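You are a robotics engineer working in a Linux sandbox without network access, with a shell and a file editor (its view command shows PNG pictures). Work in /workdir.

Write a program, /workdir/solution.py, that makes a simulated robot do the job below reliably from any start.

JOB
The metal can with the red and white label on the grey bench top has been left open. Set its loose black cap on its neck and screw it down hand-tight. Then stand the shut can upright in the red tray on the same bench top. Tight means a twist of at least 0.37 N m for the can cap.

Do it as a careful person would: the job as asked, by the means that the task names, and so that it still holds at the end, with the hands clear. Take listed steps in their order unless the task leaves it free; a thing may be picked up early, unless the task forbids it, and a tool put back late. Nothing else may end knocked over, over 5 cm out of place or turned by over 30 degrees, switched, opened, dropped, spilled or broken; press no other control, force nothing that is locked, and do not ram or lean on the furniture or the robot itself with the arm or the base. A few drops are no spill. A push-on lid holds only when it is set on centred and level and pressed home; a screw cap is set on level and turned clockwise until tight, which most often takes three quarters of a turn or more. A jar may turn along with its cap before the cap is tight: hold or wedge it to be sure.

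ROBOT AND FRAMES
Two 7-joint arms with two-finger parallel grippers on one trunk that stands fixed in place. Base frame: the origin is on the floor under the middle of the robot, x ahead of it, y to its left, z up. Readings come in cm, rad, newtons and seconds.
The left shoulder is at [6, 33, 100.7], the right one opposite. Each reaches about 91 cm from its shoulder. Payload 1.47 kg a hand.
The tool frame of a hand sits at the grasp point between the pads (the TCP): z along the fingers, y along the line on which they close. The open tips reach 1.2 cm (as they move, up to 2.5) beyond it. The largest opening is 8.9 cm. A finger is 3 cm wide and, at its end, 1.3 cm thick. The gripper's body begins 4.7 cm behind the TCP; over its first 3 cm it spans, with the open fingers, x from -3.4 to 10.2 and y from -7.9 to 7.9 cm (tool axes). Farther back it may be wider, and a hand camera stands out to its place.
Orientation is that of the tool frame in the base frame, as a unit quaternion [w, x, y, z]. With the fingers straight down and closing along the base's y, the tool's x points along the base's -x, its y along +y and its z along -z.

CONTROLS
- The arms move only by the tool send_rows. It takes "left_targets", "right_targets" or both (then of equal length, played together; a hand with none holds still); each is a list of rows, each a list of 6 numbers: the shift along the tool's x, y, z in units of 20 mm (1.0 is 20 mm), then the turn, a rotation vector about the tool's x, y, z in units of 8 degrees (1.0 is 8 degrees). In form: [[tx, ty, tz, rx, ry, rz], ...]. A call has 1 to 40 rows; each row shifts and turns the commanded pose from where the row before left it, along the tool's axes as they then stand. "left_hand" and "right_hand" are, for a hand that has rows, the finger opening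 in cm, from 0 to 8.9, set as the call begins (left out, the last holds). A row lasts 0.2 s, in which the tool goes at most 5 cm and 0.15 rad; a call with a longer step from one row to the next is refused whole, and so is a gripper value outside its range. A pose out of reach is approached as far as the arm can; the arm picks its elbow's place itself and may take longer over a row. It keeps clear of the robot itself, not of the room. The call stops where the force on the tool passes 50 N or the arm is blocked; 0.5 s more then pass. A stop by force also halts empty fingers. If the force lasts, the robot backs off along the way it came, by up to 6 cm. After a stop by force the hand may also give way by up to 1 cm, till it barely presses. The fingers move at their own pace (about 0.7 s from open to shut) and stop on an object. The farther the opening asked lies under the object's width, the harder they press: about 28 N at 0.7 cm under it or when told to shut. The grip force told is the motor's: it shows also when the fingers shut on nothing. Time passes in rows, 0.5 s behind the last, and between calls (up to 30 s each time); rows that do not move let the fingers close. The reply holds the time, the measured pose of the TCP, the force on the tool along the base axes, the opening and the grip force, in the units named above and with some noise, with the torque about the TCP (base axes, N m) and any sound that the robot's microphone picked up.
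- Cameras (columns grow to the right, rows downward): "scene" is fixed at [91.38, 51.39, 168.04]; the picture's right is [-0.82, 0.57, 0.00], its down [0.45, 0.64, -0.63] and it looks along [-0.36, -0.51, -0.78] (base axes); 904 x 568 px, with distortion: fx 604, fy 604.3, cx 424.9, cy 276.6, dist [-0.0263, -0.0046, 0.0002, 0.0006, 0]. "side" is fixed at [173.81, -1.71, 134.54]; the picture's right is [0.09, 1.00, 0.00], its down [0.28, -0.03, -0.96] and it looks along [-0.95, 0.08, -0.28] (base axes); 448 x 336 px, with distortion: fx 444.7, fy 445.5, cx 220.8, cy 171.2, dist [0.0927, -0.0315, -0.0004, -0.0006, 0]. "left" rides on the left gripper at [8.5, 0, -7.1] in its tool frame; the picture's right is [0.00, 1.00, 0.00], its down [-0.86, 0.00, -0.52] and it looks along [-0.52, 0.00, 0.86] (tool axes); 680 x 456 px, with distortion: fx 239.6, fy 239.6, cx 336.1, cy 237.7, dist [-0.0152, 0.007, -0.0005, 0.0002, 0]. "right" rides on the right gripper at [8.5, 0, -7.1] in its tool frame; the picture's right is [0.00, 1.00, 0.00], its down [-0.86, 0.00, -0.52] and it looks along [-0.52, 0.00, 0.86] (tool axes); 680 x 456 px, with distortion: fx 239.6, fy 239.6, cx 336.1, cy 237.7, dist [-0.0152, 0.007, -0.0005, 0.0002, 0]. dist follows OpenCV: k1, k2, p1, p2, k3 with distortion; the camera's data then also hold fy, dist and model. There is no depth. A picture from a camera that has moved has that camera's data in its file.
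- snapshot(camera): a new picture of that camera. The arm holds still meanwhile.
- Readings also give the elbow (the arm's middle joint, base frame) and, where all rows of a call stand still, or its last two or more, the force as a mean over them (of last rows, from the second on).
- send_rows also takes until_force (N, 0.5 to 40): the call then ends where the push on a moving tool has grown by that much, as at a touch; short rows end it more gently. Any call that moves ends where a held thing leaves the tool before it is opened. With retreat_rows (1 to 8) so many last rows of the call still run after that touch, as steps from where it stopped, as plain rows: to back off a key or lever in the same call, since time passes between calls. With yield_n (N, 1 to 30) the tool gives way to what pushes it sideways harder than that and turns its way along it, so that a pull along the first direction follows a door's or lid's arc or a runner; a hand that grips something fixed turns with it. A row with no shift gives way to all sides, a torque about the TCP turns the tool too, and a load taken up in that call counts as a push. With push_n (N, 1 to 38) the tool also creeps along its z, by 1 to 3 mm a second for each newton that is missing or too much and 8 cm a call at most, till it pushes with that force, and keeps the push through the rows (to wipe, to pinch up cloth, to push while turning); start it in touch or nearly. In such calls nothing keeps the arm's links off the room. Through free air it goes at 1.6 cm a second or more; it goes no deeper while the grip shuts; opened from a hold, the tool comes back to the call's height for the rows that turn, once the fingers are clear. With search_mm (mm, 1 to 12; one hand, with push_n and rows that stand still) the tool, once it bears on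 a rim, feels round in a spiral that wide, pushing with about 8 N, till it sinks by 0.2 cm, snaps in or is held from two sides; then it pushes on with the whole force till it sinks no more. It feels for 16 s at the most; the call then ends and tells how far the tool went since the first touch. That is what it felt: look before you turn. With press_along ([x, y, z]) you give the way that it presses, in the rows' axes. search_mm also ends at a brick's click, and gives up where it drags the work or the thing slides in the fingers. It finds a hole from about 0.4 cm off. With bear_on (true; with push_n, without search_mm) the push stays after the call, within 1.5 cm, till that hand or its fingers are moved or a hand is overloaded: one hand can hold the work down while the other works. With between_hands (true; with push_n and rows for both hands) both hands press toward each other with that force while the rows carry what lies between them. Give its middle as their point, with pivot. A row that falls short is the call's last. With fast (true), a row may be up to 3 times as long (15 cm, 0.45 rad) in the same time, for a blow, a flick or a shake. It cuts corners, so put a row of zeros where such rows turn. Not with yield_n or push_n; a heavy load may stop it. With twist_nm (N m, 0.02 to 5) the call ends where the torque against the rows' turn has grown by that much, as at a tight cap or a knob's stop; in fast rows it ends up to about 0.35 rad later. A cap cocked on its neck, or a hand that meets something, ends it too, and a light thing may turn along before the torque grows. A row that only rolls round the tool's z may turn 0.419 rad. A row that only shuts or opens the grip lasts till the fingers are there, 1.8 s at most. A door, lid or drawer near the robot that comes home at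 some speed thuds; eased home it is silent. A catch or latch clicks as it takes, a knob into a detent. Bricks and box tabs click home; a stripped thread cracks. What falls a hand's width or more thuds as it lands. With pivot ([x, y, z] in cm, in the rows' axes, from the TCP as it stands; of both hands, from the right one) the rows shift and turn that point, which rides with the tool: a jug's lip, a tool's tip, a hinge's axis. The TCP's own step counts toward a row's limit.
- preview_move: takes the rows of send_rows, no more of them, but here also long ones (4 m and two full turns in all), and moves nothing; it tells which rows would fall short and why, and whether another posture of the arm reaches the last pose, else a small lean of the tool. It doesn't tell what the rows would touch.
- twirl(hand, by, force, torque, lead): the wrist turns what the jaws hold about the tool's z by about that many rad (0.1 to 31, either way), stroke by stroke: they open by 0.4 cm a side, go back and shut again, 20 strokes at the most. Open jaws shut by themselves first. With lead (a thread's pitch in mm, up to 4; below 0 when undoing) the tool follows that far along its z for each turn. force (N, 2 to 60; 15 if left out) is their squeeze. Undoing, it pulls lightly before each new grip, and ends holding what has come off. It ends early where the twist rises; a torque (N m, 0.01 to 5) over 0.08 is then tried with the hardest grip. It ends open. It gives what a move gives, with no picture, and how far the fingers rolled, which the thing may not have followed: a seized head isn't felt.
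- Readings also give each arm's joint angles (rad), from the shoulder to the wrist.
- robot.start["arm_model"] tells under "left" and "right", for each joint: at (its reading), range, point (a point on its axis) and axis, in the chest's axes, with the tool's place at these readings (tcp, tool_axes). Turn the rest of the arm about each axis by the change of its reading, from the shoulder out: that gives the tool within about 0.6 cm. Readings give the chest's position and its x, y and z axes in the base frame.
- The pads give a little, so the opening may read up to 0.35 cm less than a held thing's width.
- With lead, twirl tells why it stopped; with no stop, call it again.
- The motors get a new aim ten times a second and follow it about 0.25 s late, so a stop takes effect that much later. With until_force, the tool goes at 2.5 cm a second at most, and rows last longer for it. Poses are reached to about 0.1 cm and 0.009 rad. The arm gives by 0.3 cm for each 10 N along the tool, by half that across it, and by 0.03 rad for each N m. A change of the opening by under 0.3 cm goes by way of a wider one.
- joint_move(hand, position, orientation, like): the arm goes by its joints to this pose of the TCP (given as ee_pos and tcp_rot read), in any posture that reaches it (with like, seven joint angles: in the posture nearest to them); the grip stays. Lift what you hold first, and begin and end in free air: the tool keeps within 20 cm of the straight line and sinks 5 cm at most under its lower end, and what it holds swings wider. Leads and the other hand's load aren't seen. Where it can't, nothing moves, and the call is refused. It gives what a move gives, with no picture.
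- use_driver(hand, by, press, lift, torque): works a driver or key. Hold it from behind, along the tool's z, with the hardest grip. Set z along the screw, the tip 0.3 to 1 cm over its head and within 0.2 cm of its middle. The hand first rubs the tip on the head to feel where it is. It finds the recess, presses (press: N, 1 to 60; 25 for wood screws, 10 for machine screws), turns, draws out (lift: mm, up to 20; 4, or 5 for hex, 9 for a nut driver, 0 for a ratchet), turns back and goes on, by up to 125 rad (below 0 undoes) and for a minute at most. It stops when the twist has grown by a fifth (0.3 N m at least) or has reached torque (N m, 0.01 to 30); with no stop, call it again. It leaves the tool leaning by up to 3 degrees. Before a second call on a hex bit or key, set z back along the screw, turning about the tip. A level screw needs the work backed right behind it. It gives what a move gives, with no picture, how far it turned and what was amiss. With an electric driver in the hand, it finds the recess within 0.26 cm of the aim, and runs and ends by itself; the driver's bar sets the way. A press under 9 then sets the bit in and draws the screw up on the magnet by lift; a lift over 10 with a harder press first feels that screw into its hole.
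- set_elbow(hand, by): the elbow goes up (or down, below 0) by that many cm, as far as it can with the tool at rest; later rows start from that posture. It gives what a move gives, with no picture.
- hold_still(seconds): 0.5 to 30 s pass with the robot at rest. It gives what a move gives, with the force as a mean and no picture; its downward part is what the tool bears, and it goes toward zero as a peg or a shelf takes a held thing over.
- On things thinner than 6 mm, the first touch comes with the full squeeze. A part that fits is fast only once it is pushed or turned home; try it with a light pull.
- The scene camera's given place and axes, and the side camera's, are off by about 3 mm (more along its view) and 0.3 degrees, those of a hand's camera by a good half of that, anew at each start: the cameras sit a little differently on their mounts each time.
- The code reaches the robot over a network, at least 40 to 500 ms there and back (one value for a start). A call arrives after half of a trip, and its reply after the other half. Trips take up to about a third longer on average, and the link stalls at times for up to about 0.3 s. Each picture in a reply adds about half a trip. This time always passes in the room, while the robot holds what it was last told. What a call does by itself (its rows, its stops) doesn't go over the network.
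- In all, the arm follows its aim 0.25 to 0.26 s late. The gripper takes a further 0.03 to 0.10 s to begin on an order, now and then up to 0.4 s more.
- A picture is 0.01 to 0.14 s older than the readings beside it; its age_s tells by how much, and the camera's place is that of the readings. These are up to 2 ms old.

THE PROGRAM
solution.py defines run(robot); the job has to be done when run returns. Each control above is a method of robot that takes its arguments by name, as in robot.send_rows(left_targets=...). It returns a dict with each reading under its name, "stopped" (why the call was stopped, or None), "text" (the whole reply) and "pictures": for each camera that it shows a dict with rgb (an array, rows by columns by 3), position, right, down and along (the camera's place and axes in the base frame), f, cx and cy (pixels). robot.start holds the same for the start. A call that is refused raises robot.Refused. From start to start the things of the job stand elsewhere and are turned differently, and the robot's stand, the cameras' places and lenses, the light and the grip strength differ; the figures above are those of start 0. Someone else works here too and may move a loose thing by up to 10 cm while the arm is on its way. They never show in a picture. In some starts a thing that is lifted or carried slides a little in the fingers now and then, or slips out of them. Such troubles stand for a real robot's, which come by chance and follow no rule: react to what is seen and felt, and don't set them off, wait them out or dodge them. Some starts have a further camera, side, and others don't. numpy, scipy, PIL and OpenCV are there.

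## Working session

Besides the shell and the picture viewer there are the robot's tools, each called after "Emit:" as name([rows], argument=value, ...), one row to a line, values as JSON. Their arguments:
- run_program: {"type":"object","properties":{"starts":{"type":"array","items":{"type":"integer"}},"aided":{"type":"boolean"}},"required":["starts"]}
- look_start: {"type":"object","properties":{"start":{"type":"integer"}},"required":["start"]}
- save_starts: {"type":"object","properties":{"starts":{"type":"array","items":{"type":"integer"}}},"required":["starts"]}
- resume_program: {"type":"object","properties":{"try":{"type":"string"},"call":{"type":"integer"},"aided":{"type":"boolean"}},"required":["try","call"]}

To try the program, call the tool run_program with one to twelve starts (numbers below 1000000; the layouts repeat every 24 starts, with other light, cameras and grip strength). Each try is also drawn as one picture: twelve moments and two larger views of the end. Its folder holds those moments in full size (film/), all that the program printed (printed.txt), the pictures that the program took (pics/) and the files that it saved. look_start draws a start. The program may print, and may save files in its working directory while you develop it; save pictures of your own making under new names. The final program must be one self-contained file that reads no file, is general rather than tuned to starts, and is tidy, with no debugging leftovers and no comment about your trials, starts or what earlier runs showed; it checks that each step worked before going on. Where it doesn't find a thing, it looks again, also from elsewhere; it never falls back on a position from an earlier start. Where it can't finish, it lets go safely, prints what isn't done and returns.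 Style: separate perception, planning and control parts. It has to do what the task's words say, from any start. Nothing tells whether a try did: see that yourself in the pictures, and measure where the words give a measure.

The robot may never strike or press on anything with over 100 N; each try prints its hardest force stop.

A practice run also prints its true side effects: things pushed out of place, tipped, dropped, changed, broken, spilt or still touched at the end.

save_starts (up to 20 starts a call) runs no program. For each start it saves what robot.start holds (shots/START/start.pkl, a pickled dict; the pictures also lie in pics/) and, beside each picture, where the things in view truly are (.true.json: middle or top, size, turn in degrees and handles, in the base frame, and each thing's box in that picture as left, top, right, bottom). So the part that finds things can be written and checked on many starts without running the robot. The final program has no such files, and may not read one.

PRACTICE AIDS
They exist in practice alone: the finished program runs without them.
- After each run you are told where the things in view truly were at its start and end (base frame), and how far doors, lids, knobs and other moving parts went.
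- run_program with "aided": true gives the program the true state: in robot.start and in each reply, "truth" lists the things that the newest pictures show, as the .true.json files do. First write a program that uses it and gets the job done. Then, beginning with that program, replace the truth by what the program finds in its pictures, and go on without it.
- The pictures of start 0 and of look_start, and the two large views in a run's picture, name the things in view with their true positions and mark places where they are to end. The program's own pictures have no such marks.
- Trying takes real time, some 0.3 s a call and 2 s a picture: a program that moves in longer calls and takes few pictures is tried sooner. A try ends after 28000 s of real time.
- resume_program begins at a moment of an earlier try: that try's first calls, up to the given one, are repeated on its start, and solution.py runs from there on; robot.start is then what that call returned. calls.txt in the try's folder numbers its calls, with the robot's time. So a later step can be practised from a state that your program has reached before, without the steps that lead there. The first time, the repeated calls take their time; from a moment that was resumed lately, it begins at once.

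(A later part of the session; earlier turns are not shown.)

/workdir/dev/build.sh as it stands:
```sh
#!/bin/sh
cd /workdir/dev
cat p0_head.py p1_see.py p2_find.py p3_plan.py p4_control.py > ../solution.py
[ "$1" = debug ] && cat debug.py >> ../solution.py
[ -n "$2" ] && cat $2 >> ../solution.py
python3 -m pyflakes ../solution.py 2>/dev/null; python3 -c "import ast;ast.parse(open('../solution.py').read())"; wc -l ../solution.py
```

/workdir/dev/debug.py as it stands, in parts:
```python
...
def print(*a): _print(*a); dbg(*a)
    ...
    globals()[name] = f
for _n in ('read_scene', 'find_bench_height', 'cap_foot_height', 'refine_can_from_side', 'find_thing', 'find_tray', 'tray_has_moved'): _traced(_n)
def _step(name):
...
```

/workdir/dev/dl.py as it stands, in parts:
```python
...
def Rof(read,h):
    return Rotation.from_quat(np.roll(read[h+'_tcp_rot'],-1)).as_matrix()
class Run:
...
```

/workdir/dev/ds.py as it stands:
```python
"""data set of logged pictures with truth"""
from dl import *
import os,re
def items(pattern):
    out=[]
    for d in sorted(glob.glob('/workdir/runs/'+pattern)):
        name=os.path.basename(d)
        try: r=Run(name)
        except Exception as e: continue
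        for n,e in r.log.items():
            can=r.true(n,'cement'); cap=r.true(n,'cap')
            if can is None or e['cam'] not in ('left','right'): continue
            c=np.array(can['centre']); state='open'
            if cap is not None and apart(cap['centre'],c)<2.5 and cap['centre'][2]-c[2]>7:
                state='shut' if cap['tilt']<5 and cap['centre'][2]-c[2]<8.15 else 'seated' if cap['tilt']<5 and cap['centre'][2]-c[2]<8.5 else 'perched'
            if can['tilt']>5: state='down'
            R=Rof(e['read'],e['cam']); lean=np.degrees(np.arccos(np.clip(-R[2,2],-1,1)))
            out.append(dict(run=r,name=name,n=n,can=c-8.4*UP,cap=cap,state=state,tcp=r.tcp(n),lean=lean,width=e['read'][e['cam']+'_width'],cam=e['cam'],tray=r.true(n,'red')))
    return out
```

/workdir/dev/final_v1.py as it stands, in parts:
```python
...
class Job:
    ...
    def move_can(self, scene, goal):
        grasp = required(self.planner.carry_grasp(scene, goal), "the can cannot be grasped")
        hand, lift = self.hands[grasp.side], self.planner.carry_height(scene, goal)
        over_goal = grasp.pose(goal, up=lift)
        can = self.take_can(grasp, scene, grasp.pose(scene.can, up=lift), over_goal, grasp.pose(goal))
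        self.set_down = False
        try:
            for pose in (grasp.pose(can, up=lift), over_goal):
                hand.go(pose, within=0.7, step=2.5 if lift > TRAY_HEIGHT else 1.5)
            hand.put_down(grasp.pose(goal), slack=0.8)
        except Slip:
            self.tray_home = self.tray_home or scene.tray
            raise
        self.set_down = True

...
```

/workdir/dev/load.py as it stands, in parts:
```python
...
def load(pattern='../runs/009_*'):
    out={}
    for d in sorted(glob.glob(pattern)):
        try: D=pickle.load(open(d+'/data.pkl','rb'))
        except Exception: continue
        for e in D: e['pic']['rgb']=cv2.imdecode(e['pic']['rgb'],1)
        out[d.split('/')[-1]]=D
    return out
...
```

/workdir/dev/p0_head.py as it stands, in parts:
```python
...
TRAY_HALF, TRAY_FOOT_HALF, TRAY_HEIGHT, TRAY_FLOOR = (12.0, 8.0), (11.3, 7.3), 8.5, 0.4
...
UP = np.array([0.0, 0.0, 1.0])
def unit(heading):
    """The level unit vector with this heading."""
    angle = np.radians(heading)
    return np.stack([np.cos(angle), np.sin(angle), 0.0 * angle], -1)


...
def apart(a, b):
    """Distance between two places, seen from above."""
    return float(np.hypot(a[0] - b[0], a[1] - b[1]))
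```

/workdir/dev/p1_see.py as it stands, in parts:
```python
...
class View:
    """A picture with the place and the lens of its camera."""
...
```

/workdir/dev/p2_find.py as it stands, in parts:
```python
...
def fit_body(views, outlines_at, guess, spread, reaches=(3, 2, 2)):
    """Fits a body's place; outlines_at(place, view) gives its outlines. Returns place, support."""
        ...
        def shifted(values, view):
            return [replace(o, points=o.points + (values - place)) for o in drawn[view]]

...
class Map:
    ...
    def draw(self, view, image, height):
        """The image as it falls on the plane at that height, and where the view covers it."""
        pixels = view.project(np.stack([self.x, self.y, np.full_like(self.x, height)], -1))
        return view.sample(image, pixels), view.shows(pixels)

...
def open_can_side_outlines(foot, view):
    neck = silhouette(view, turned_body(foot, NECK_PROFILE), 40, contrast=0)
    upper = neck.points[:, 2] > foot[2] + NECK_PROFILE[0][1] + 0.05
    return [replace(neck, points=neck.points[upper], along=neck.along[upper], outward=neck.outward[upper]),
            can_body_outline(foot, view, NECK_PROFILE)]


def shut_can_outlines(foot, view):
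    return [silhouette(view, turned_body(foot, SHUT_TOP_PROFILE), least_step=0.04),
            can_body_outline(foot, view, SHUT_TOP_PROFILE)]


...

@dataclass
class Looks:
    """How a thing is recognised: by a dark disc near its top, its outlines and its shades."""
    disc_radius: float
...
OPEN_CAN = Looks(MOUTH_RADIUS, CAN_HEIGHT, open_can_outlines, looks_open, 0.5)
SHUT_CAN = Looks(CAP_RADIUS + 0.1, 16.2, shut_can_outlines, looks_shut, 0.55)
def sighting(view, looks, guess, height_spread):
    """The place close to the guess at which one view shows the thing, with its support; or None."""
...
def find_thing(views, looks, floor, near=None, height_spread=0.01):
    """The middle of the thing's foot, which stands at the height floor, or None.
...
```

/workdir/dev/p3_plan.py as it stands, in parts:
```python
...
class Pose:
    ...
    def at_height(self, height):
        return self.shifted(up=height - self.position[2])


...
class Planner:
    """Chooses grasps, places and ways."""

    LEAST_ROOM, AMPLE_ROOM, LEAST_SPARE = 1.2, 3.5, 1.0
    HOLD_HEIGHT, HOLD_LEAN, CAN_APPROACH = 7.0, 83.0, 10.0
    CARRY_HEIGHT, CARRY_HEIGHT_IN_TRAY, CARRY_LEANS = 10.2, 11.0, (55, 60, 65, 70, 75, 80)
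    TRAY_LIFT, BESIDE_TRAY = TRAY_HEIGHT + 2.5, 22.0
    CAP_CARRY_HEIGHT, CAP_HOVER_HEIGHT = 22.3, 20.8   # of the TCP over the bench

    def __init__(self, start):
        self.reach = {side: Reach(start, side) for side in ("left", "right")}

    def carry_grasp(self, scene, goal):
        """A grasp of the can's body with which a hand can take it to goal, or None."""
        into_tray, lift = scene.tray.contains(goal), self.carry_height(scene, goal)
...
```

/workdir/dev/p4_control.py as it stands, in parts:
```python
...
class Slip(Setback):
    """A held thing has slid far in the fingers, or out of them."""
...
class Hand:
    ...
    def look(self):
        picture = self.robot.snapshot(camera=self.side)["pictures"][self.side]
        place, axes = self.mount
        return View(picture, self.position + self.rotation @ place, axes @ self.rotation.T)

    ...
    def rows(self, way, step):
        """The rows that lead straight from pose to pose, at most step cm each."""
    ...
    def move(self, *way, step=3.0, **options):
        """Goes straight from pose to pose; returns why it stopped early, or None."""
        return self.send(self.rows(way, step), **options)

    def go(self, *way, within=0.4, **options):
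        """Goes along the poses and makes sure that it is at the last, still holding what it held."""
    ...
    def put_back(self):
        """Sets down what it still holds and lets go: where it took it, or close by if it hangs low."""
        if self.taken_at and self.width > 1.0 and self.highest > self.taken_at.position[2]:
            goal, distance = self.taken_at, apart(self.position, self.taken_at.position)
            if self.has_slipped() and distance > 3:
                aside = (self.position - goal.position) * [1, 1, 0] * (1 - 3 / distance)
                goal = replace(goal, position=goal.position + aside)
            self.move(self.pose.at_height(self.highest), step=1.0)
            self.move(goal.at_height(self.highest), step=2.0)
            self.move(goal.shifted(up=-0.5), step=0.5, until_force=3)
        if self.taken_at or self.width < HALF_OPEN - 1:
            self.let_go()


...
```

```bash
cd /workdir/dev && export OMP_NUM_THREADS=1 OPENBLAS_NUM_THREADS=1 && python3 - <<'EOF'
s=open('p4_control.v5').read()
old="""        try:
            for pose in (grasp.pose(can, up=lift), over_goal):
                hand.go(pose, within=0.7, step=2.5 if lift > TRAY_HEIGHT else 1.5)
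"""
new="""        over_wall = lift > TRAY_HEIGHT
        step = 2.5 if over_wall else 1.5
        try:
            hand.go(grasp.pose(can, up=lift), within=0.7, step=step)
            if over_wall and scene.cap is None and shut_can_hangs_low(hand.look(), can + lift * UP):
                raise Slip("the can has slid down in the fingers")
            hand.go(over_goal, within=0.7, step=step)
"""
assert old in s
open('p4_control.py','w').write(s.replace(old,new))
s=open('p2_find.py').read()
old='''@dataclass
class Tray:
'''
new='''def shut_can_hangs_low(view, expected):
    """Tells, by the size of its cap, if the can in the hand is lower than its expected place."""
    def top_outline(foot, _):
        return shut_can_outlines(foot, view)[:1]

    fits = [fit_body([view], top_outline, expected - sink * UP, [0.5] * 3, (20, 10, 5, 3))
            for sink in np.arange(0.0, 8.0, 1.5)]
    foot, support = max(fits, key=lambda fit: fit[1].mean())
    return support.mean() < 0.45 or foot[2] < expected[2] - 1.5


@dataclass
class Tray:
'''
assert s.count(old)==1
open('p2_find.py','w').write(s.replace(old,new))
s=open('p3_plan.py').read()
assert "TRAY_HEIGHT + 2.5, 22.0" in s
open('p3_plan.py','w').write(s.replace("TRAY_HEIGHT + 2.5, 22.0","TRAY_HEIGHT + 3.5, 22.0"))
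s=open('debug.py').read()
s=s.replace("'tray_has_moved'):","'tray_has_moved', 'shut_can_hangs_low'):")
open('debug.py','w').write(s)
EOF
cat t_rand.py | head -70; ./build.sh debug
```

```text
from dl import *
from multiprocessing import Pool
import collections
L=pickle.load(open('layouts.pkl','rb')); P=Planner(L[0][1])
def sample(rng):
    while 1:
        edge=rng.choice([55,60,60,65]); cap=np.array([edge+12+rng.normal(0,.3),rng.choice([-15,-20,-25])+rng.normal(0,.3),80])
        can=np.array([rng.uniform(edge+5,min(edge+29,90)),rng.uniform(-15,10),80]); T=Tray(np.array([edge+rng.uniform(10,18),rng.uniform(5,48),80]),rng.uniform(0,180))
        if T.corners()[:,0].min()>edge-2 and gap(can,tray_blocks(T))>6.5 and apart(can,cap)>9.5 and gap(cap,tray_blocks(T))>12: return Scene(80,edge,T,can,cap)
def work(seed):
    rng=np.random.default_rng(seed); sc=sample(rng); sc0=replace(sc); steps=[]
    err=lambda:rng.uniform(0,.35)*unit(rng.uniform(0,360))
    def mv(goal):
        if goal is None: steps.append('NOPLACE'); return False
        g=P.carry_grasp(sc,goal)
        if g is None: steps.append('NOGRASP'); return False
        steps.append('can'+('^' if P.carry_height(sc,goal)>8 else '')); sc.can=goal+err(); return True
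    tight=False
    for k in range(12):
        if not tight:
            if P.work_room(sc,sc.can,sc.cap): tight=True; sc.cap=None; steps.append('shut'); continue
            place=P.work_place(sc,sc.cap)
            if place is None:
                place=P.work_place(sc,None)
                if place is None: steps.append('NOWORK'); break
                pk=next((p for p in P.parking_places(sc,place) if P.shifting_cap_grasp(sc,p)),None)
                if pk is not None: sc.cap=pk+err(); steps.append('cap'); continue
                place=P.free_place_for_can(sc); steps.append('free')
            if not mv(place): break
        elif not sc.tray.contains(sc.can):
            if not mv(P.next_place_for_shut_can(sc)): break
        else: steps.append('OK'); break
    return seed,sc0,' '.join(steps)
if __name__=='__main__':
    C=collections.Counter()
    with Pool(2) as p:
        for seed,sc,s in p.imap(work,range(int(sys.argv[1]),int(sys.argv[2]))):
            C[s]+=1
            if not s.endswith('OK') or len(s.split())>6: print(seed,sc,s,flush=True)
    for s,n in C.most_common(): print(n,s)
1419 ../solution.py
```

```bash
cd /workdir/dev && export OMP_NUM_THREADS=1 OPENBLAS_NUM_THREADS=1 && python3 - <<'EOF'
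s=open('p4_control.py').read()
old="""            if over_wall and scene.cap is None and shut_can_hangs_low(hand.look(), can + lift * UP):
"""
new="""            lifted = can + hand.position - hand.taken_at.position
            if over_wall and scene.cap is None and shut_can_hangs_low(hand.look(), lifted):
"""
assert old in s
open('p4_control.py','w').write(s.replace(old,new))
EOF
./build.sh debug; nproc; time timeout 550 python3 t_rand.py 0 100
```

```text
1420 ../solution.py
1
69 can shut can can^ OK
23 cap can shut can can^ OK
5 shut can can^ OK
3 can shut can^ OK
real	3m49.231s
user	7m22.397s
sys	0m0.307s
```

```bash
cd /workdir/dev && cat exp16.py exp15.py | head -70; grep -n "28[5-9]\.\|290\." ../runs/032_start322/calls.txt
```

```text
def experiment(spy):
    job=Job(spy); real=job.move_can; done=[]
    k=int(abs(spy.start['left_ee_pos'][0]*100))
    def move_can(scene,goal):
        if scene.tray.contains(goal) and not done:
            done.append(1); a,b=[(6.3,2.6),(-6.3,2.6),(6.3,-2.6),(-6.3,-2.6)][k%4]
            grasp=job.planner.carry_grasp; g=grasp(scene,goal); job.planner.carry_grasp=lambda s,go:replace(g,height=11.0)
            try: real(scene,goal+a*unit(scene.tray.heading)+b*unit(scene.tray.heading+90))
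            finally: job.planner.carry_grasp=grasp
            job.set_down=False; print('fake drop',a,b)
        else: real(scene,goal)
    job.move_can=move_can; job.run()
def experiment(spy):
    job=Job(spy); real=job.move_can
    def move_can(scene,goal):
        real(scene,goal)
        if in_tray(scene.tray,goal):
            job.tray_home=Tray(scene.tray.centre+np.array([-1.,-12,0]),scene.tray.heading+25); print('fake home',job.tray_home)
    job.move_can=move_can; job.run()
148:148 285.8 s send_rows
149:149 287.3 s send_rows
150:150 288.5 s send_rows
151:151 290.3 s send_rows
```

```bash
cd /workdir/dev && cat > exp17.py <<'EOF'

def experiment(spy):
    # at the moment after the lift in which the can had slid: does the picture tell, and does put_back work?
    base = pickle.load(open('/workdir/runs/032_start322/data.pkl', 'rb'))['start'] if False else None
    rd = dict(spy.start)
    R = Rotation.from_quat(np.roll(rd['right_tcp_rot'], -1)).as_matrix(); p = np.array(rd['right_ee_pos'])
    view = View(spy.snapshot(camera='right')['pictures']['right'])
    f = R[:, 2] * [1, 1, 0]; f /= np.linalg.norm(f)
    expected = p + 0.6 * f - 10.2 * UP
    print('hand', p, 'width', rd['right_width'], 'low', shut_can_hangs_low(view, expected))
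    for sink in np.arange(0, 8, 1.5):
        foot, s = fit_body([view], lambda foot, _: shut_can_outlines(foot, view)[:1], expected - sink * UP, [.5] * 3, (20, 10, 5, 3))
        print(sink, expected - foot, s)
    down = (-0.5 * UP) @ R / 2
    r = spy.send_rows(right_targets=[[*down, 0, 0, 0]] * 24, until_force=3)
    print(r['right_ee_pos'], r['stopped'])
    spy.send_rows(right_targets=[[0] * 6] * 3, right_hand=8.9)
EOF
./build.sh debug exp17.py
```

```text
1437 ../solution.py
```

Emit:
resume_program(try="032_start322", call=149, aided=true)

```text
start 322: the program ran to its end; ended at 276 s after 3 calls; force stops 0; side effects: none; picture: runs/034_start322/film.png
truly, at the start (base frame, cm): empty cement can middle [73.4, -10.2, 88.4], turned -84.0 degrees; red parts tray middle [70.0, 6.5, 84.2], turned 8.0 degrees
truly, at the end (base frame, cm): empty cement can middle [65.0, -14.7, 88.4], turned -74.0 degrees; red parts tray middle [70.0, 6.5, 84.2], turned 8.0 degrees; can cap middle [65.0, -14.7, 96.4], turned 24.0 degrees
truly, parts that move: left out button slides from 0 (shut) to 4 (open) mm: -0 at the start, -0 to -0 on the way, -0 at the end; left in button slides from 0 (shut) to 4 (open) mm: -0 at the start, -0 to -0 on the way, -0 at the end; right out button slides from 0 (shut) to 4 (open) mm: -0 at the start, -0 to -0 on the way, -0 at the end; right in button slides from 0 (shut) to 4 (open) mm: -0 at the start, -0 to -0 on the way, -0 at the end
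hand [ 63.55 -13.69 101.37] width 6.72 low True
0.0 [-0.14 -0.02  0.09] [[0.22]]
1.5 [-0.01  0.04  1.12] [[0.32]]
3.0 [0.02 0.18 2.09] [[0.3]]
4.5 [0.35 1.01 7.02] [[0.55]]
6.0 [0.34 1.01 7.03] [[0.53]]
7.5 [0.35 1.01 7.03] [[0.55]]
[63.55, -13.69, 101.29] stopped in row 1 (right hand): the held thing left the tool; the commanded pose is now the measured one
```

```bash
cd /workdir/dev && python3 - <<'EOF'
s=open('p4_control.py').read()
old="""            self.move(goal.at_height(self.highest), step=2.0)
            self.move(goal.shifted(up=-0.5), step=0.5, until_force=3)
"""
new="""            self.move(goal.at_height(self.highest), step=2.0)
            if self.width > 1.0:
                self.move(goal.shifted(up=-0.5), step=0.5, until_force=3)
"""
assert old in s
open('p4_control.py','w').write(s.replace(old,new))
EOF
./build.sh debug
```

```text
1421 ../solution.py
```

Emit:
run_program(starts=[333,334,335,336,337,338,339,340,341,342,343,344], aided=true)

```text
start 333: the program ran to its end; ended at 301 s after 139 calls; force stops 0; side effects: none; picture: runs/035_start333/film.png
truly, at the start (base frame, cm): empty cement can middle [83.6, -5.4, 88.4], turned 32.0 degrees; red parts tray middle [70.7, 18.8, 84.2], turned 69.0 degrees
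truly, at the end (base frame, cm): empty cement can middle [70.4, 18.8, 88.8], turned 32.0 degrees; red parts tray middle [70.7, 18.8, 84.2], turned 69.0 degrees; can cap middle [70.4, 18.8, 96.8], turned 8.0 degrees
truly, parts that move: left out button slides from 0 (shut) to 4 (open) mm: -0 at the start, -0 to -0 on the way, -0 at the end
The cap is tightened to 0.61 N m.
Done: the can is shut tight and stands in the tray.

start 334: the program ran to its end; ended at 363 s after 173 calls; force stops 0; side effects: none; picture: runs/035_start334/film.png
truly, at the start (base frame, cm): empty cement can middle [78.1, -7.9, 88.4], turned -88.0 degrees; red parts tray middle [80.8, 11.0, 84.2], turned -102.0 degrees
truly, at the end (base frame, cm): empty cement can middle [80.9, 10.6, 88.8], turned -87.0 degrees; red parts tray middle [80.8, 11.0, 84.2], turned -102.0 degrees; can cap middle [80.9, 10.6, 96.8], turned 6.0 degrees
truly, parts that move: left out button slides from 0 (shut) to 4 (open) mm: -0 at the start, -0 to -0 on the way, -0 at the end; right out button slides from 0 (shut) to 4 (open) mm: -0 at the start, -0 to -0 on the way, -0 at the end; left in button slides from 0 (shut) to 4 (open) mm: -0 at the start, -0 to -0 on the way, -0 at the end; right in button slides from 0 (shut) to 4 (open) mm: -0 at the start, -0 to -0 on the way, -0 at the end; reset button slides from 0 (shut) to 4 (open) mm: -0 at the start, -0 to -0 on the way, -0 at the end
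The cap is tightened to 0.69 N m.
Done: the can is shut tight and stands in the tray.

start 335: the program ran to its end; ended at 270 s after 118 calls; force stops 0; side effects: none; picture: runs/035_start335/film.png
truly, at the start (base frame, cm): empty cement can middle [79.0, -12.1, 88.4], turned -49.0 degrees; red parts tray middle [70.9, 8.2, 84.2], turned -2.0 degrees
truly, at the end (base frame, cm): empty cement can middle [70.6, 8.4, 88.8], turned -45.0 degrees; red parts tray middle [70.9, 8.2, 84.2], turned -2.0 degrees; can cap middle [70.6, 8.4, 96.8], turned 10.0 degrees
truly, parts that move: left out button slides from 0 (shut) to 4 (open) mm: -0 at the start, -0 to -0 on the way, -0 at the end
The cap is tightened to 0.62 N m.
Done: the can is shut tight and stands in the tray.

start 336: the program ran to its end; ended at 314 s after 138 calls; force stops 0; side effects: none; picture: runs/035_start336/film.png
truly, at the start (base frame, cm): empty cement can middle [78.3, -5.5, 88.4], turned -178.0 degrees; red parts tray middle [73.1, 27.4, 84.2], turned 119.0 degrees
truly, at the end (base frame, cm): empty cement can middle [72.7, 27.7, 88.8], turned -176.0 degrees; red parts tray middle [73.1, 27.4, 84.2], turned 119.0 degrees; can cap middle [72.7, 27.7, 96.8], turned 4.0 degrees
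truly, parts that move: left out button slides from 0 (shut) to 4 (open) mm: -0 at the start, -0 to -0 on the way, -0 at the end; enabling button slides from 0 (shut) to 4 (open) mm: -0 at the start, -0 to -0 on the way, -0 at the end; mode switch turns from 0 (shut) to 60 (open) degrees: 0 at the start, 0 to 0 on the way, 0 at the end
The cap is tightened to 0.70 N m.
Done: the can is shut tight and stands in the tray.

start 337: the program ran to its end; ended at 291 s after 139 calls; force stops 0; side effects: none; picture: runs/035_start337/film.png
truly, at the start (base frame, cm): empty cement can middle [58.4, -11.5, 88.4], turned -2.0 degrees; red parts tray middle [65.3, 37.9, 84.2], turned -22.0 degrees
truly, at the end (base frame, cm): empty cement can middle [65.5, 37.9, 88.8], turned 3.0 degrees; red parts tray middle [65.3, 37.9, 84.2], turned -22.0 degrees; can cap middle [65.5, 37.9, 96.8], turned 7.0 degrees
truly, parts that move: left out button slides from 0 (shut) to 4 (open) mm: -0 at the start, -0 to -0 on the way, -0 at the end; enabling button slides from 0 (shut) to 4 (open) mm: -0 at the start, -0 to -0 on the way, -0 at the end; mode switch turns from 0 (shut) to 60 (open) degrees: 0 at the start, 0 to 0 on the way, 0 at the end
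Setback: the can is no longer where it was
The cap is tightened to 0.68 N m.
Done: the can is shut tight and stands in the tray.

start 338: the program ran to its end; ended at 297 s after 139 calls; force stops 0; side effects: none; picture: runs/035_start338/film.png
truly, at the start (base frame, cm): empty cement can middle [75.6, -1.4, 88.4], turned -69.0 degrees; red parts tray middle [71.0, 28.3, 84.2], turned -109.0 degrees
truly, at the end (base frame, cm): empty cement can middle [70.8, 28.3, 88.8], turned -69.0 degrees; red parts tray middle [71.0, 28.3, 84.2], turned -109.0 degrees; can cap middle [70.8, 28.3, 96.8], turned 7.0 degrees
truly, parts that move: left out button slides from 0 (shut) to 4 (open) mm: -0 at the start, -0 to -0 on the way, -0 at the end; enabling button slides from 0 (shut) to 4 (open) mm: -0 at the start, -0 to -0 on the way, -0 at the end; mode switch turns from 0 (shut) to 60 (open) degrees: 0 at the start, 0 to 0 on the way, 0 at the end
The cap is tightened to 0.67 N m.
Done: the can is shut tight and stands in the tray.

start 339: the program ran to its end; ended at 363 s after 190 calls; force stops 0; side effects: none; picture: runs/035_start339/film.png
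truly, at the start (base frame, cm): empty cement can middle [77.1, 9.1, 88.4], turned -177.0 degrees; red parts tray middle [67.7, 29.2, 84.2], turned -89.0 degrees; can cap middle [67.0, -15.0, 80.8], turned -90.0 degrees
truly, at the end (base frame, cm): empty cement can middle [67.4, 29.4, 88.8], turned -165.0 degrees; red parts tray middle [67.7, 29.2, 84.2], turned -89.0 degrees; can cap middle [67.4, 29.4, 96.8], turned 17.0 degrees
truly, parts that move: left out button slides from 0 (shut) to 4 (open) mm: -0 at the start, -0 to -0 on the way, -0 at the end; enabling button slides from 0 (shut) to 4 (open) mm: -0 at the start, -0 to -0 on the way, -0 at the end
The cap is tightened to 0.61 N m.
Setback: what the left hand held has slipped
Setback: what the left hand held has slipped
Done: the can is shut tight and stands in the tray.

start 340: the program ran to its end; ended at 324 s after 154 calls; force stops 0; side effects: none; picture: runs/035_start340/film.png
truly, at the start (base frame, cm): empty cement can middle [88.1, -1.5, 88.4], turned -7.0 degrees; red parts tray middle [70.9, 22.6, 84.2], turned -43.0 degrees
truly, at the end (base frame, cm): empty cement can middle [71.2, 22.7, 88.8], turned -14.0 degrees; red parts tray middle [70.9, 22.6, 84.2], turned -43.0 degrees; can cap middle [71.2, 22.7, 96.8], turned -6.0 degrees
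truly, parts that move: left out button slides from 0 (shut) to 4 (open) mm: -0 at the start, -0 to -0 on the way, -0 at the end
The cap is tightened to 0.66 N m.
Done: the can is shut tight and stands in the tray.

start 341: the program ran to its end; ended at 292 s after 139 calls; force stops 0; side effects: none; picture: runs/035_start341/film.png
truly, at the start (base frame, cm): empty cement can middle [71.9, 2.2, 88.4], turned 33.0 degrees; red parts tray middle [72.0, 37.5, 84.2], turned 77.0 degrees
truly, at the end (base frame, cm): empty cement can middle [71.7, 37.8, 88.8], turned 32.0 degrees; red parts tray middle [72.0, 37.5, 84.2], turned 77.0 degrees; can cap middle [71.7, 37.8, 96.8], turned 6.0 degrees
truly, parts that move: left out button slides from 0 (shut) to 4 (open) mm: -0 at the start, -0 to -0 on the way, -0 at the end; enabling button slides from 0 (shut) to 4 (open) mm: -0 at the start, -0 to -0 on the way, -0 at the end; mode switch turns from 0 (shut) to 60 (open) degrees: 0 at the start, 0 to 0 on the way, 0 at the end
The cap is tightened to 0.63 N m.
Done: the can is shut tight and stands in the tray.

start 342: the program ran to its end; ended at 288 s after 145 calls; force stops 0; side effects: none; picture: runs/035_start342/film.png
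truly, at the start (base frame, cm): empty cement can middle [81.4, -7.7, 88.4], turned 77.0 degrees; red parts tray middle [66.1, 33.0, 84.2], turned 35.0 degrees; can cap middle [67.0, -20.0, 80.8], turned -90.0 degrees
truly, at the end (base frame, cm): empty cement can middle [66.0, 32.9, 88.8], turned 80.0 degrees; red parts tray middle [66.1, 33.0, 84.2], turned 35.0 degrees; can cap middle [66.0, 32.9, 96.8], turned 7.0 degrees
truly, parts that move: left out button slides from 0 (shut) to 4 (open) mm: -0 at the start, -0 to -0 on the way, -0 at the end; enabling button slides from 0 (shut) to 4 (open) mm: -0 at the start, -0 to -0 on the way, -0 at the end; mode switch turns from 0 (shut) to 60 (open) degrees: 0 at the start, 0 to 0 on the way, 0 at the end
The cap is tightened to 0.66 N m.
Done: the can is shut tight and stands in the tray.

start 343: the program ran to its end; ended at 380 s after 169 calls; force stops 0; side effects: none; picture: runs/035_start343/film.png
truly, at the start (base frame, cm): empty cement can middle [73.7, -5.6, 88.4], turned -4.0 degrees; red parts tray middle [71.4, 38.2, 84.2], turned -15.0 degrees
truly, at the end (base frame, cm): empty cement can middle [71.4, 38.4, 88.8], turned 6.0 degrees; red parts tray middle [71.4, 38.2, 84.2], turned -15.0 degrees; can cap middle [71.4, 38.4, 96.8], turned 16.0 degrees
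truly, parts that move: left out button slides from 0 (shut) to 4 (open) mm: -0 at the start, -0 to -0 on the way, -0 at the end; enabling button slides from 0 (shut) to 4 (open) mm: -0 at the start, -0 to -0 on the way, -0 at the end; mode switch turns from 0 (shut) to 60 (open) degrees: 0 at the start, 0 to 0 on the way, 0 at the end
The cap is tightened to 0.62 N m.
Setback: what the left hand held has slipped
Done: the can is shut tight and stands in the tray.

start 344: the program ran to its end; ended at 309 s after 142 calls; force stops 0; side effects: none; picture: runs/035_start344/film.png
truly, at the start (base frame, cm): empty cement can middle [79.3, -1.1, 88.4], turned 147.0 degrees; red parts tray middle [73.3, 27.8, 84.2], turned 116.0 degrees
truly, at the end (base frame, cm): empty cement can middle [73.4, 27.8, 88.8], turned 146.0 degrees; red parts tray middle [73.3, 27.8, 84.2], turned 116.0 degrees; can cap middle [73.4, 27.8, 96.8], turned 1.0 degrees
truly, parts that move: left out button slides from 0 (shut) to 4 (open) mm: -0 at the start, -0 to -0 on the way, -0 at the end; enabling button slides from 0 (shut) to 4 (open) mm: -0 at the start, -0 to -0 on the way, -0 at the end; mode switch turns from 0 (shut) to 60 (open) degrees: 0 at the start, 0 to 0 on the way, 0 at the end
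The cap is tightened to 0.61 N m.
Done: the can is shut tight and stands in the tray.
```

```bash
cd /workdir/dev && export OMP_NUM_THREADS=1 OPENBLAS_NUM_THREADS=1 && sed -e 's/q=\[.*\] ez=[0-9]*//' ../runs/035_start337/log.txt | cut -c1-230 | head -75; python3 slides.py '035*' | cut -c1-220; grep -h hangs_low ../runs/035*/log.txt | sort | uniq -c
```

```text
        TRUE ment can [58.4, -11.5, 88.4] 0 -2.0
        TRUE rts tray [65.3, 37.9, 84.2] 0 -22.0
== clear_hands
  #1 [5] r joint 0  p=[ 49.91 -48.   117.99] F=[-1.  0. -1.] Tz=-0.01 w=8.87   
  #2 [6] r set_e 0 {'by': np.float64(-13.920000000000002)} p=[ 50.02 -47.99 118.05] F=[0. 1. 0.] Tz=-0.01 w=8.87   
  #3 [11] l joint 0  p=[ 49.97  47.99 118.04] F=[ 0.  0. -1.] Tz=0.02 w=8.9   
  #4 [13] l set_e 0 {'by': np.float64(-14.230000000000004)} p=[ 50.01  47.99 118.02] F=[ 1. -1. -0.] Tz=-0.02 w=8.9   
== survey
  #5 [15] r send_ 10  p=[ 54.17 -20.32 115.96] F=[-0. -1. -0.] Tz=0.06 w=8.87   
        TRUE can cap [67.0, -25.0, 80.8] 0 -90.0
  #6 [18] l send_ 9  p=[ 54.15  24.1  116.12] F=[ 1. -0. -0.] Tz=-0.01 w=8.9   
  #7 snap right
  #8 snap left
      find_tray -> Tray(centre=array([65.25, 37.94, 79.72]), heading=np.float64(158.11165472797273)) (0.5s)
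      find_thing -> [ 58.46 -11.7   79.72] (0.9s)
      find_bench_height -> 80.05894718237661 (1.5s)
      find_tray -> Tray(centre=array([65.18, 37.82, 80.01]), heading=np.float64(158.14151739336242)) (0.5s)
      find_thing -> [ 58.43 -11.55  80.06] (0.9s)
      find_thing -> [ 67.   -25.1   80.06] (0.8s)
      read_scene -> Scene(bench=np.float64(80.05894718237661), edge=55.0, tray=Tray(centre=array([65.18, 37.82, 80.01]), heading=np.float64(158.14151739336242)), can=array([ 58.43, -11.55,  80.06]), cap=array([ 67.  , -25.1 ,  80.
== take_can
  #9 [26] r send_ 10  p=[ 49.7  -47.6  118.15] F=[-0.  0.  0.] Tz=-0.01 w=8.87   
  #10 [27] r send_ 1  p=[ 50.11 -48.02 118.03] F=[0. 0. 0.] Tz=0.0 w=8.87   
  #11 [31] l joint 0  p=[ 45.85  -5.66 110.07] F=[ 1.  0. -1.] Tz=0.04 w=8.9   
      preview every row is in reach
  #12 [32] l send_ 4 {'left_hand': 8.9} p=[ 45.79  -5.57 100.78] F=[-0. -0.  1.] Tz=0.04 w=8.9   
  #13 snap left
      refine_can_from_side -> None (0.0s)
Setback: the can is no longer where it was
== clear_hands
  #14 [35] r joint 0  p=[ 50.   -48.06 117.98] F=[-1. -0.  0.] Tz=-0.03 w=8.87   
  #15 [36] r set_e 0 {'by': np.float64(-14.299999999999997)} p=[ 49.98 -47.99 118.03] F=[-1. -1.  0.] Tz=-0.02 w=8.87   
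  #16 [38] l send_ 6  p=[ 38.69  -2.43 101.75] F=[0. 0. 0.] Tz=0.01 w=8.9   
  #17 [39] l send_ 2  p=[ 38.69  -2.31 104.9 ] F=[0. 0. 0.] Tz=0.01 w=8.9   
  #18 [44] l send_ 18 {'left_hand': 8.9} p=[ 49.62  48.18 117.9 ] F=[ 1. -0. -0.] Tz=-0.02 w=8.9   
  #19 [48] l joint 0  p=[ 50.02  48.09 117.98] F=[-0.  0.  0.] Tz=-0.01 w=8.9   
  #20 [50] l set_e 0 {'by': np.float64(-14.209999999999994)} p=[ 50.07  48.03 117.99] F=[-0.  0. -1.] Tz=-0.01 w=8.9   
== survey
  #21 [53] r send_ 10  p=[ 54.03 -20.05 115.86] F=[ 1. -2.  1.] Tz=0.04 w=8.87   
  #22 [55] l send_ 9  p=[ 54.2   24.02 116.18] F=[ 0.  0. -0.] Tz=0.02 w=8.9   
  #23 snap right
  #24 snap left
      find_tray -> Tray(centre=array([65.23, 37.79, 80.  ]), heading=np.float64(157.64839501454992)) (0.5s)
      find_thing -> [ 58.36 -11.58  80.06] (0.9s)
      find_thing -> [ 66.93 -25.16  80.06] (0.7s)
      read_scene -> Scene(bench=np.float64(80.05894718237661), edge=55.0, tray=Tray(centre=array([65.23, 37.79, 80.  ]), heading=np.float64(157.64839501454992)), can=array([ 58.36, -11.58,  80.06]), cap=array([ 66.93, -25.16,  80.
== take_can
  #25 [61] r send_ 10  p=[ 49.91 -48.19 118.3 ] F=[-1. -0.  0.] Tz=0.0 w=8.87   
  #26 [65] l joint 0  p=[ 45.73  -5.7  110.11] F=[0. 0. 1.] Tz=0.0 w=8.9   
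      preview every row is in reach
  #27 [66] l send_ 4 {'left_hand': 8.9} p=[ 45.84  -5.68 100.56] F=[0. 0. 1.] Tz=0.05 w=8.9   
  #28 snap left
      refine_can_from_side -> [ 58.08 -11.47  80.05] (0.0s)
  #29 [69] l send_ 5 {'left_hand': 8.9} p=[48.94 -7.41 88.41] F=[-1. -1. -0.] Tz=0.02 w=8.9   
  #30 snap left
      refine_can_from_side -> [ 58.33 -11.48  80.04] (0.0s)
      tray_has_moved -> False (0.0s)
  #31 [70] l send_ 2  p=[52.1  -8.48 87.82] F=[-0.  0. -0.] Tz=-0.03 w=8.9   
  #32 [74] l send_ 7 {'until_force': 4} p=[ 58.28 -11.69  87.08] F=[0. 0. 0.] Tz=-0.02 w=8.9   
  #33 [75] l send_ 1 {'until_force': 4} p=[ 58.35 -11.54  87.1 ] F=[-0.  0.  0.] Tz=-0.04 w=8.9   
  #34 [77] l send_ 4 {'left_hand': 0.0} p=[ 58.4  -11.53  87.12] F=[-0.  1. -1.] Tz=0.02 w=7.83   
  #35 [80] r send_ 11  p=[ 56.14 -19.36 109.99] F=[-0. -0.  0.] Tz=0.0 w=8.87   
      preview every row is in reach
  #36 [82] r send_ 4  p=[ 56.21 -19.29 102.41] F=[-0. -0.  1.] Tz=-0.01 w=8.87   
  #37 snap right
      find_thing -> [ 58.45 -11.59  80.04] (0.1s)
== take_cap
  #38 [85] r send_ 11 {'right_hand': 6.2} p=[ 67.14 -24.81 102.43] F=[ 0. -0.  0.] Tz=-0.02 w=6.18   
  #39 [86] r send_ 1 {'right_hand': 6.2} p=[ 66.85 -25.36 102.21] F=[-0.  0.  1.] Tz=0.02 w=6.18   
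  #40 snap right
      find_thing -> [ 66.96 -25.07  80.06] (0.1s)
  #41 [89] r send_ 8  p=[ 66.89 -25.08  87.47] F=[-0. -0.  1.] Tz=0.02 w=6.18   
  #42 snap right
      find_thing -> [ 67.07 -24.99  80.06] (0.1s)
  #43 [92] r send_ 10 {'until_force': 3} p=[ 67.02 -24.9   82.71] F=[ 0. -1. -0.] Tz=-0.01 w=6.18   
035_start336 17 [up 1.3 side 0 slide 1.3 w 7.8 1 ] [up 1.3 side 12 slide 1.3 w 7.7 1 ] [up 1.3 side 12 slide 1.3 w 7.7  row 2]
035_start337 87 [up 1.3 side 0 slide 0.0 w 7.8 1 ] [up 1.3 side 33 slide 1.3 w 7.8 0 ] [up 1.3 side 33 slide 1.3 w 7.8  row 3]
035_start339 17 [up 1.4 side 0 slide -0.0 w 7.9 0 ] [up 1.7 side 17 slide 1.7 w 7.9 0 ] [up 1.7 side 17 slide 1.7 w 7.9  row 2]
035_start339 97 [up 1.4 side 0 slide 0.0 w 7.9 0 ] [up 1.5 side 13 slide 1.5 w 7.6 0 ] [up 1.5 side 12 slide 1.5 w 7.6  row 2]
035_start339 121 [up 12.0 side 0 slide 12.0 w 0.0 0 row 5]
035_start339 144 [up 12.0 side 0 slide 12.0 w 0.0 0 row 5]
035_start343 96 [up 1.4 side 0 slide 0.0 w 7.8 0 ] [up 1.5 side 33 slide 1.5 w 7.8 1 ] [up 1.5 side 33 slide 1.5 w 7.8  row 2]
035_start343 120 [up 12.0 side 0 slide 12.0 w 0.0 0 row 5]
035_start344 97 [up 1.2 side 0 slide -0.0 w 7.8 0 ] [up 1.4 side 18 slide 1.3 w 7.7 1 ] [up 1.4 side 18 slide 1.3 w 7.7  row 2]
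     11       shut_can_hangs_low -> False (0.1s)
      1       shut_can_hangs_low -> False (0.2s)
```

```bash
cd /workdir/dev && export OMP_NUM_THREADS=1 OPENBLAS_NUM_THREADS=1 && cat > t_side.py <<'EOF'
from ds import *
its=[i for i in items(sys.argv[1]) if i['width']>8.5 and i['lean']>50 and i['tcp'][2]<104 and apart(i['tcp'],i['can'])<16 and i['state'] in('open','shut')]
rng=np.random.default_rng(0); rows=[]
for i in its:
    v=i['run'].view(i['n']); shut=i['state']=='shut'
    res=[]
    for k in range(4):
        g=i['can']+np.append(rng.normal(0,.2,2),rng.normal(0,.05))
        foot,s=fit_body([v],shut_can_outlines if shut else open_can_side_outlines,g,[.3,.3,.01],(8,5,3,2))
        res.append((s.mean(),apart(foot,i['can']),*s[0]))
    neg=[]
    for k in range(4):
        g=i['can']+rng.uniform(2,6)*unit(rng.uniform(0,360))
        foot,s=fit_body([v],shut_can_outlines if shut else open_can_side_outlines,g,[.3,.3,.01],(8,5,3,2))
        neg.append(s.mean() if apart(foot,i['can'])>1 else 0)
    res=np.array(res); w=res[res[:,0].argmin()]
    rows.append((w[0],i['name'],i['n'],i['state'],round(i['lean']),round(i['tcp'][2]),w[1:],res[:,1].max(),max(neg)))
rows.sort(key=lambda r:r[0])
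for r in rows[:25]: print('%.2f'%r[0],*r[1:7],'maxerr %.2f neg %.2f'%r[7:])
print(len(rows),'err pct',np.percentile([r[7] for r in rows],[50,90,99,100]),'neg pct',np.percentile([r[8] for r in rows],[50,90,95,99,100]))
EOF
python3 t_side.py '03[35]*'; cat > /tmp/v.py <<'EOF'
import sys; sys.path.insert(0,'/workdir/dev')
from ds import *
r=Run('035_start337'); ims=[]
for n in (13,28):
    v=r.view(n); c=np.array([58.4,-11.5,80.])
    ims.append(draw(v,open_can_side_outlines(c,v),(c+9*UP,150),scale=2,reach=5))
cv2.imwrite('/tmp/side.png',np.hstack(ims))
EOF
python3 /tmp/v.py
```

```text
0.40 033_start331 12 open 55 101 [0.44 0.12 0.68] maxerr 0.61 neg 0.34
0.47 035_start335 42 open 83 101 [0.1  0.24 0.69] maxerr 0.10 neg 0.40
0.47 035_start338 12 open 55 102 [0.48 0.25 0.69] maxerr 0.48 neg 0.33
0.48 035_start334 38 open 55 101 [0.59 0.32 0.64] maxerr 0.65 neg 0.43
0.48 035_start334 69 open 83 100 [0.19 0.33 0.63] maxerr 0.27 neg 0.44
0.52 035_start343 12 open 56 102 [0.08 0.24 0.8 ] maxerr 0.11 neg 0.37
0.53 035_start337 13 open 83 101 [0.18 0.42 0.65] maxerr 0.20 neg 0.46
0.54 035_start340 12 open 55 102 [0.6  0.36 0.72] maxerr 0.60 neg 0.42
0.58 035_start339 40 open 83 101 [0.42 0.67 0.49] maxerr 0.42 neg 0.38
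0.59 033_start329 41 open 83 101 [0.27 0.64 0.54] maxerr 0.34 neg 0.42
0.60 033_start330 12 open 55 102 [0.07 0.36 0.84] maxerr 0.09 neg 0.51
0.61 033_start143 12 open 55 102 [0.14 0.5  0.71] maxerr 0.18 neg 0.52
0.61 033_start332 12 open 55 102 [0.02 0.36 0.86] maxerr 0.03 neg 0.51
0.62 035_start342 42 open 83 100 [0.23 0.67 0.57] maxerr 0.23 neg 0.41
0.62 033_start322 37 open 55 102 [0.14 0.56 0.68] maxerr 0.14 neg 0.45
0.64 033_start330 44 open 83 88 [0.41 0.67 0.62] maxerr 0.41 neg 0.44
0.65 035_start337 28 open 83 101 [0.27 0.62 0.67] maxerr 0.27 neg 0.38
0.65 033_start109 42 open 83 101 [0.33 0.75 0.55] maxerr 0.33 neg 0.37
0.66 033_start327 13 open 55 102 [0.12 0.64 0.68] maxerr 0.14 neg 0.34
0.66 033_start322 143 shut 55 102 [0.21 0.72 0.6 ] maxerr 0.28 neg 0.28
0.66 035_start340 15 open 55 96 [0.19 0.76 0.56] maxerr 0.26 neg 0.38
0.67 033_start330 42 open 83 101 [0.18 0.62 0.71] maxerr 0.18 neg 0.26
0.67 035_start334 40 open 55 96 [0.45 0.52 0.81] maxerr 0.45 neg 0.43
0.67 035_start344 12 open 55 102 [0.1  0.62 0.71] maxerr 0.10 neg 0.46
0.67 033_start322 39 open 55 96 [0.05 0.72 0.62] maxerr 0.05 neg 0.51
201 err pct [0.19 0.31 0.6  0.65] neg pct [0.33 0.52 0.59 0.66 0.7 ]
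```

View /tmp/side.png

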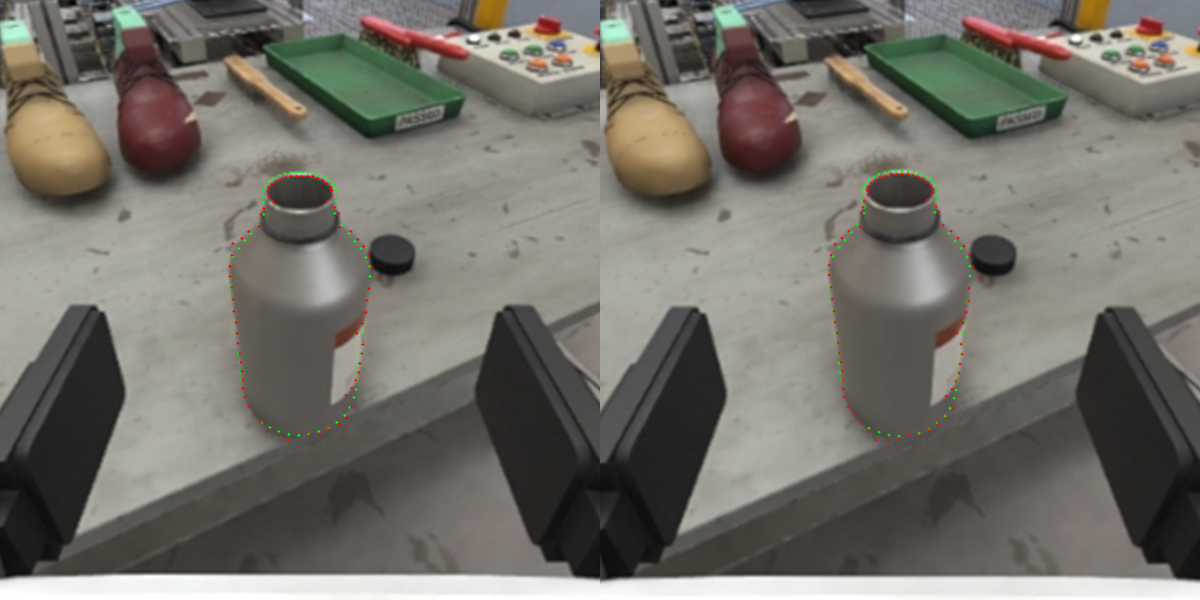

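```bash
cd /workdir/dev && export OMP_NUM_THREADS=1 OPENBLAS_NUM_THREADS=1 && cat > t_side2.py <<'EOF'
from ds import *
import collections
its=[i for i in items(sys.argv[1]) if i['width']>8.5 and i['lean']>50 and i['tcp'][2]<104 and apart(i['tcp'],i['can'])<16 and i['state'] in('open','shut') and i['can'][2]<80.2]
rng=np.random.default_rng(0); G=collections.defaultdict(list)
for i in its:
    v=i['run'].view(i['n']); looks=SHUT_CAN if i['state']=='shut' else OPEN_CAN
    key=(i['state'],'lean>70' if i['lean']>70 else 'lean<70','first' if i['tcp'][2]>99 else 'second')
    def conf(g):
        f=find_thing([v],looks,g[2],near=g,height_spread=.1)
        return None if f is None or apart(f,g)>1.2 else f
    g=i['can']+np.append(rng.normal(0,.2,2),rng.normal(0,.07)); f=conf(g)
    s=sighting(v,looks,g,.1)
    neg=[conf(i['can']+rng.uniform(2,8)*unit(rng.uniform(0,360))) is not None for k in range(2)]
    G[key].append((f is not None, apart(f,i['can']) if f is not None else np.nan, np.mean(neg), s[1] if s else 0))
for k,r in sorted(G.items()):
    r=np.array(r,float); print(k,len(r),'found %.2f'%r[:,0].mean(),'err',np.nanpercentile(r[:,1],[50,90,100]),'false ok %.2f'%r[:,2].mean(),'support',np.percentile(r[:,3],[0,5,20,50]))
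EOF
python3 t_side2.py '03[35]*' 2>&1 | grep -v Warn
```

```text
('open', 'lean<70', 'first') 24 found 1.00 err [0.08 0.12 0.19] false ok 0.00 support [0.74 0.75 0.77 0.82]
('open', 'lean<70', 'second') 24 found 1.00 err [0.06 0.11 0.13] false ok 0.00 support [0.78 0.8  0.81 0.84]
('open', 'lean>70', 'first') 25 found 1.00 err [0.12 0.21 0.25] false ok 0.00 support [0.63 0.66 0.74 0.8 ]
('open', 'lean>70', 'second') 24 found 0.25 err [0.08 0.17 0.23] false ok 0.00 support [0. 0. 0. 0.]
('shut', 'lean<70', 'first') 51 found 1.00 err [0.2  0.33 0.49] false ok 0.00 support [0.76 0.79 0.82 0.88]
('shut', 'lean<70', 'second') 51 found 1.00 err [0.14 0.23 0.35] false ok 0.00 support [0.79 0.81 0.88 0.91]
```

```bash
cd /workdir/dev && export OMP_NUM_THREADS=1 OPENBLAS_NUM_THREADS=1 && cat > t_side3.py <<'EOF'
from ds import *
import collections
its=[i for i in items(sys.argv[1]) if i['width']>8.5 and i['lean']>50 and i['tcp'][2]<99 and apart(i['tcp'],i['can'])<12 and i['state'] in('open','shut')]
rng=np.random.default_rng(0); G=collections.defaultdict(list); N=collections.defaultdict(list)
for i in its:
    v=i['run'].view(i['n']); shut=i['state']=='shut'
    key=(i['state'],'lean>70' if i['lean']>70 else 'lean<70')
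    fit=lambda g:fit_body([v],shut_can_outlines if shut else open_can_side_outlines,g,[.3,.3,.01],(8,5,3,2))
    for k in range(3):
        foot,s=fit(i['can']+np.append(rng.normal(0,.15,2),rng.normal(0,.07)))
        R=Rof(i['run'].log[i['n']]['read'],i['cam'])
        G[key].append((s.mean(),s.min(),apart(foot,i['can']),abs((foot-i['can'])@R[:,1])))
    for k in range(5):
        foot,s=fit(i['can']+rng.uniform(2,10)*unit(rng.uniform(0,360)))
        if apart(foot,i['can'])>1: N[key].append((s.mean(),s.min()))
for k,r in sorted(G.items()):
    r=np.array(r,float); n=np.array(N[k]); print(k,len(r),'\n  pos mean',np.percentile(r[:,0],[0,1,5,50]),'min',np.percentile(r[:,1],[0,1,5,50]),'err',np.percentile(r[:,2],[50,90,100]),'lateral',np.percentile(r[:,3],[50,90,100]),'\n  neg mean',np.percentile(n[:,0],[50,90,95,99]),'min',np.percentile(n[:,1],[50,90,95,99]))
EOF
python3 t_side3.py '0[23][3579]*' 2>&1 | grep -v Warn
```

```text
('open', 'lean<70') 180 
  pos mean [0.54 0.59 0.69 0.85] min [0.28 0.38 0.6  0.77] err [0.08 0.19 0.48] lateral [0.03 0.08 0.14] 
  neg mean [0.3  0.43 0.46 0.5 ] min [0.24 0.35 0.4  0.44]
('open', 'lean>70') 183 
  pos mean [0.61 0.66 0.77 0.89] min [0.41 0.6  0.7  0.83] err [0.08 0.16 0.45] lateral [0.04 0.08 0.13] 
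  neg mean [0.46 0.6  0.62 0.67] min [0.28 0.43 0.47 0.6 ]
('shut', 'lean<70') 396 
  pos mean [0.76 0.79 0.83 0.91] min [0.64 0.72 0.74 0.85] err [0.15 0.23 0.35] lateral [0.03 0.08 0.16] 
  neg mean [0.18 0.27 0.31 0.35] min [0.07 0.17 0.2  0.29]
```

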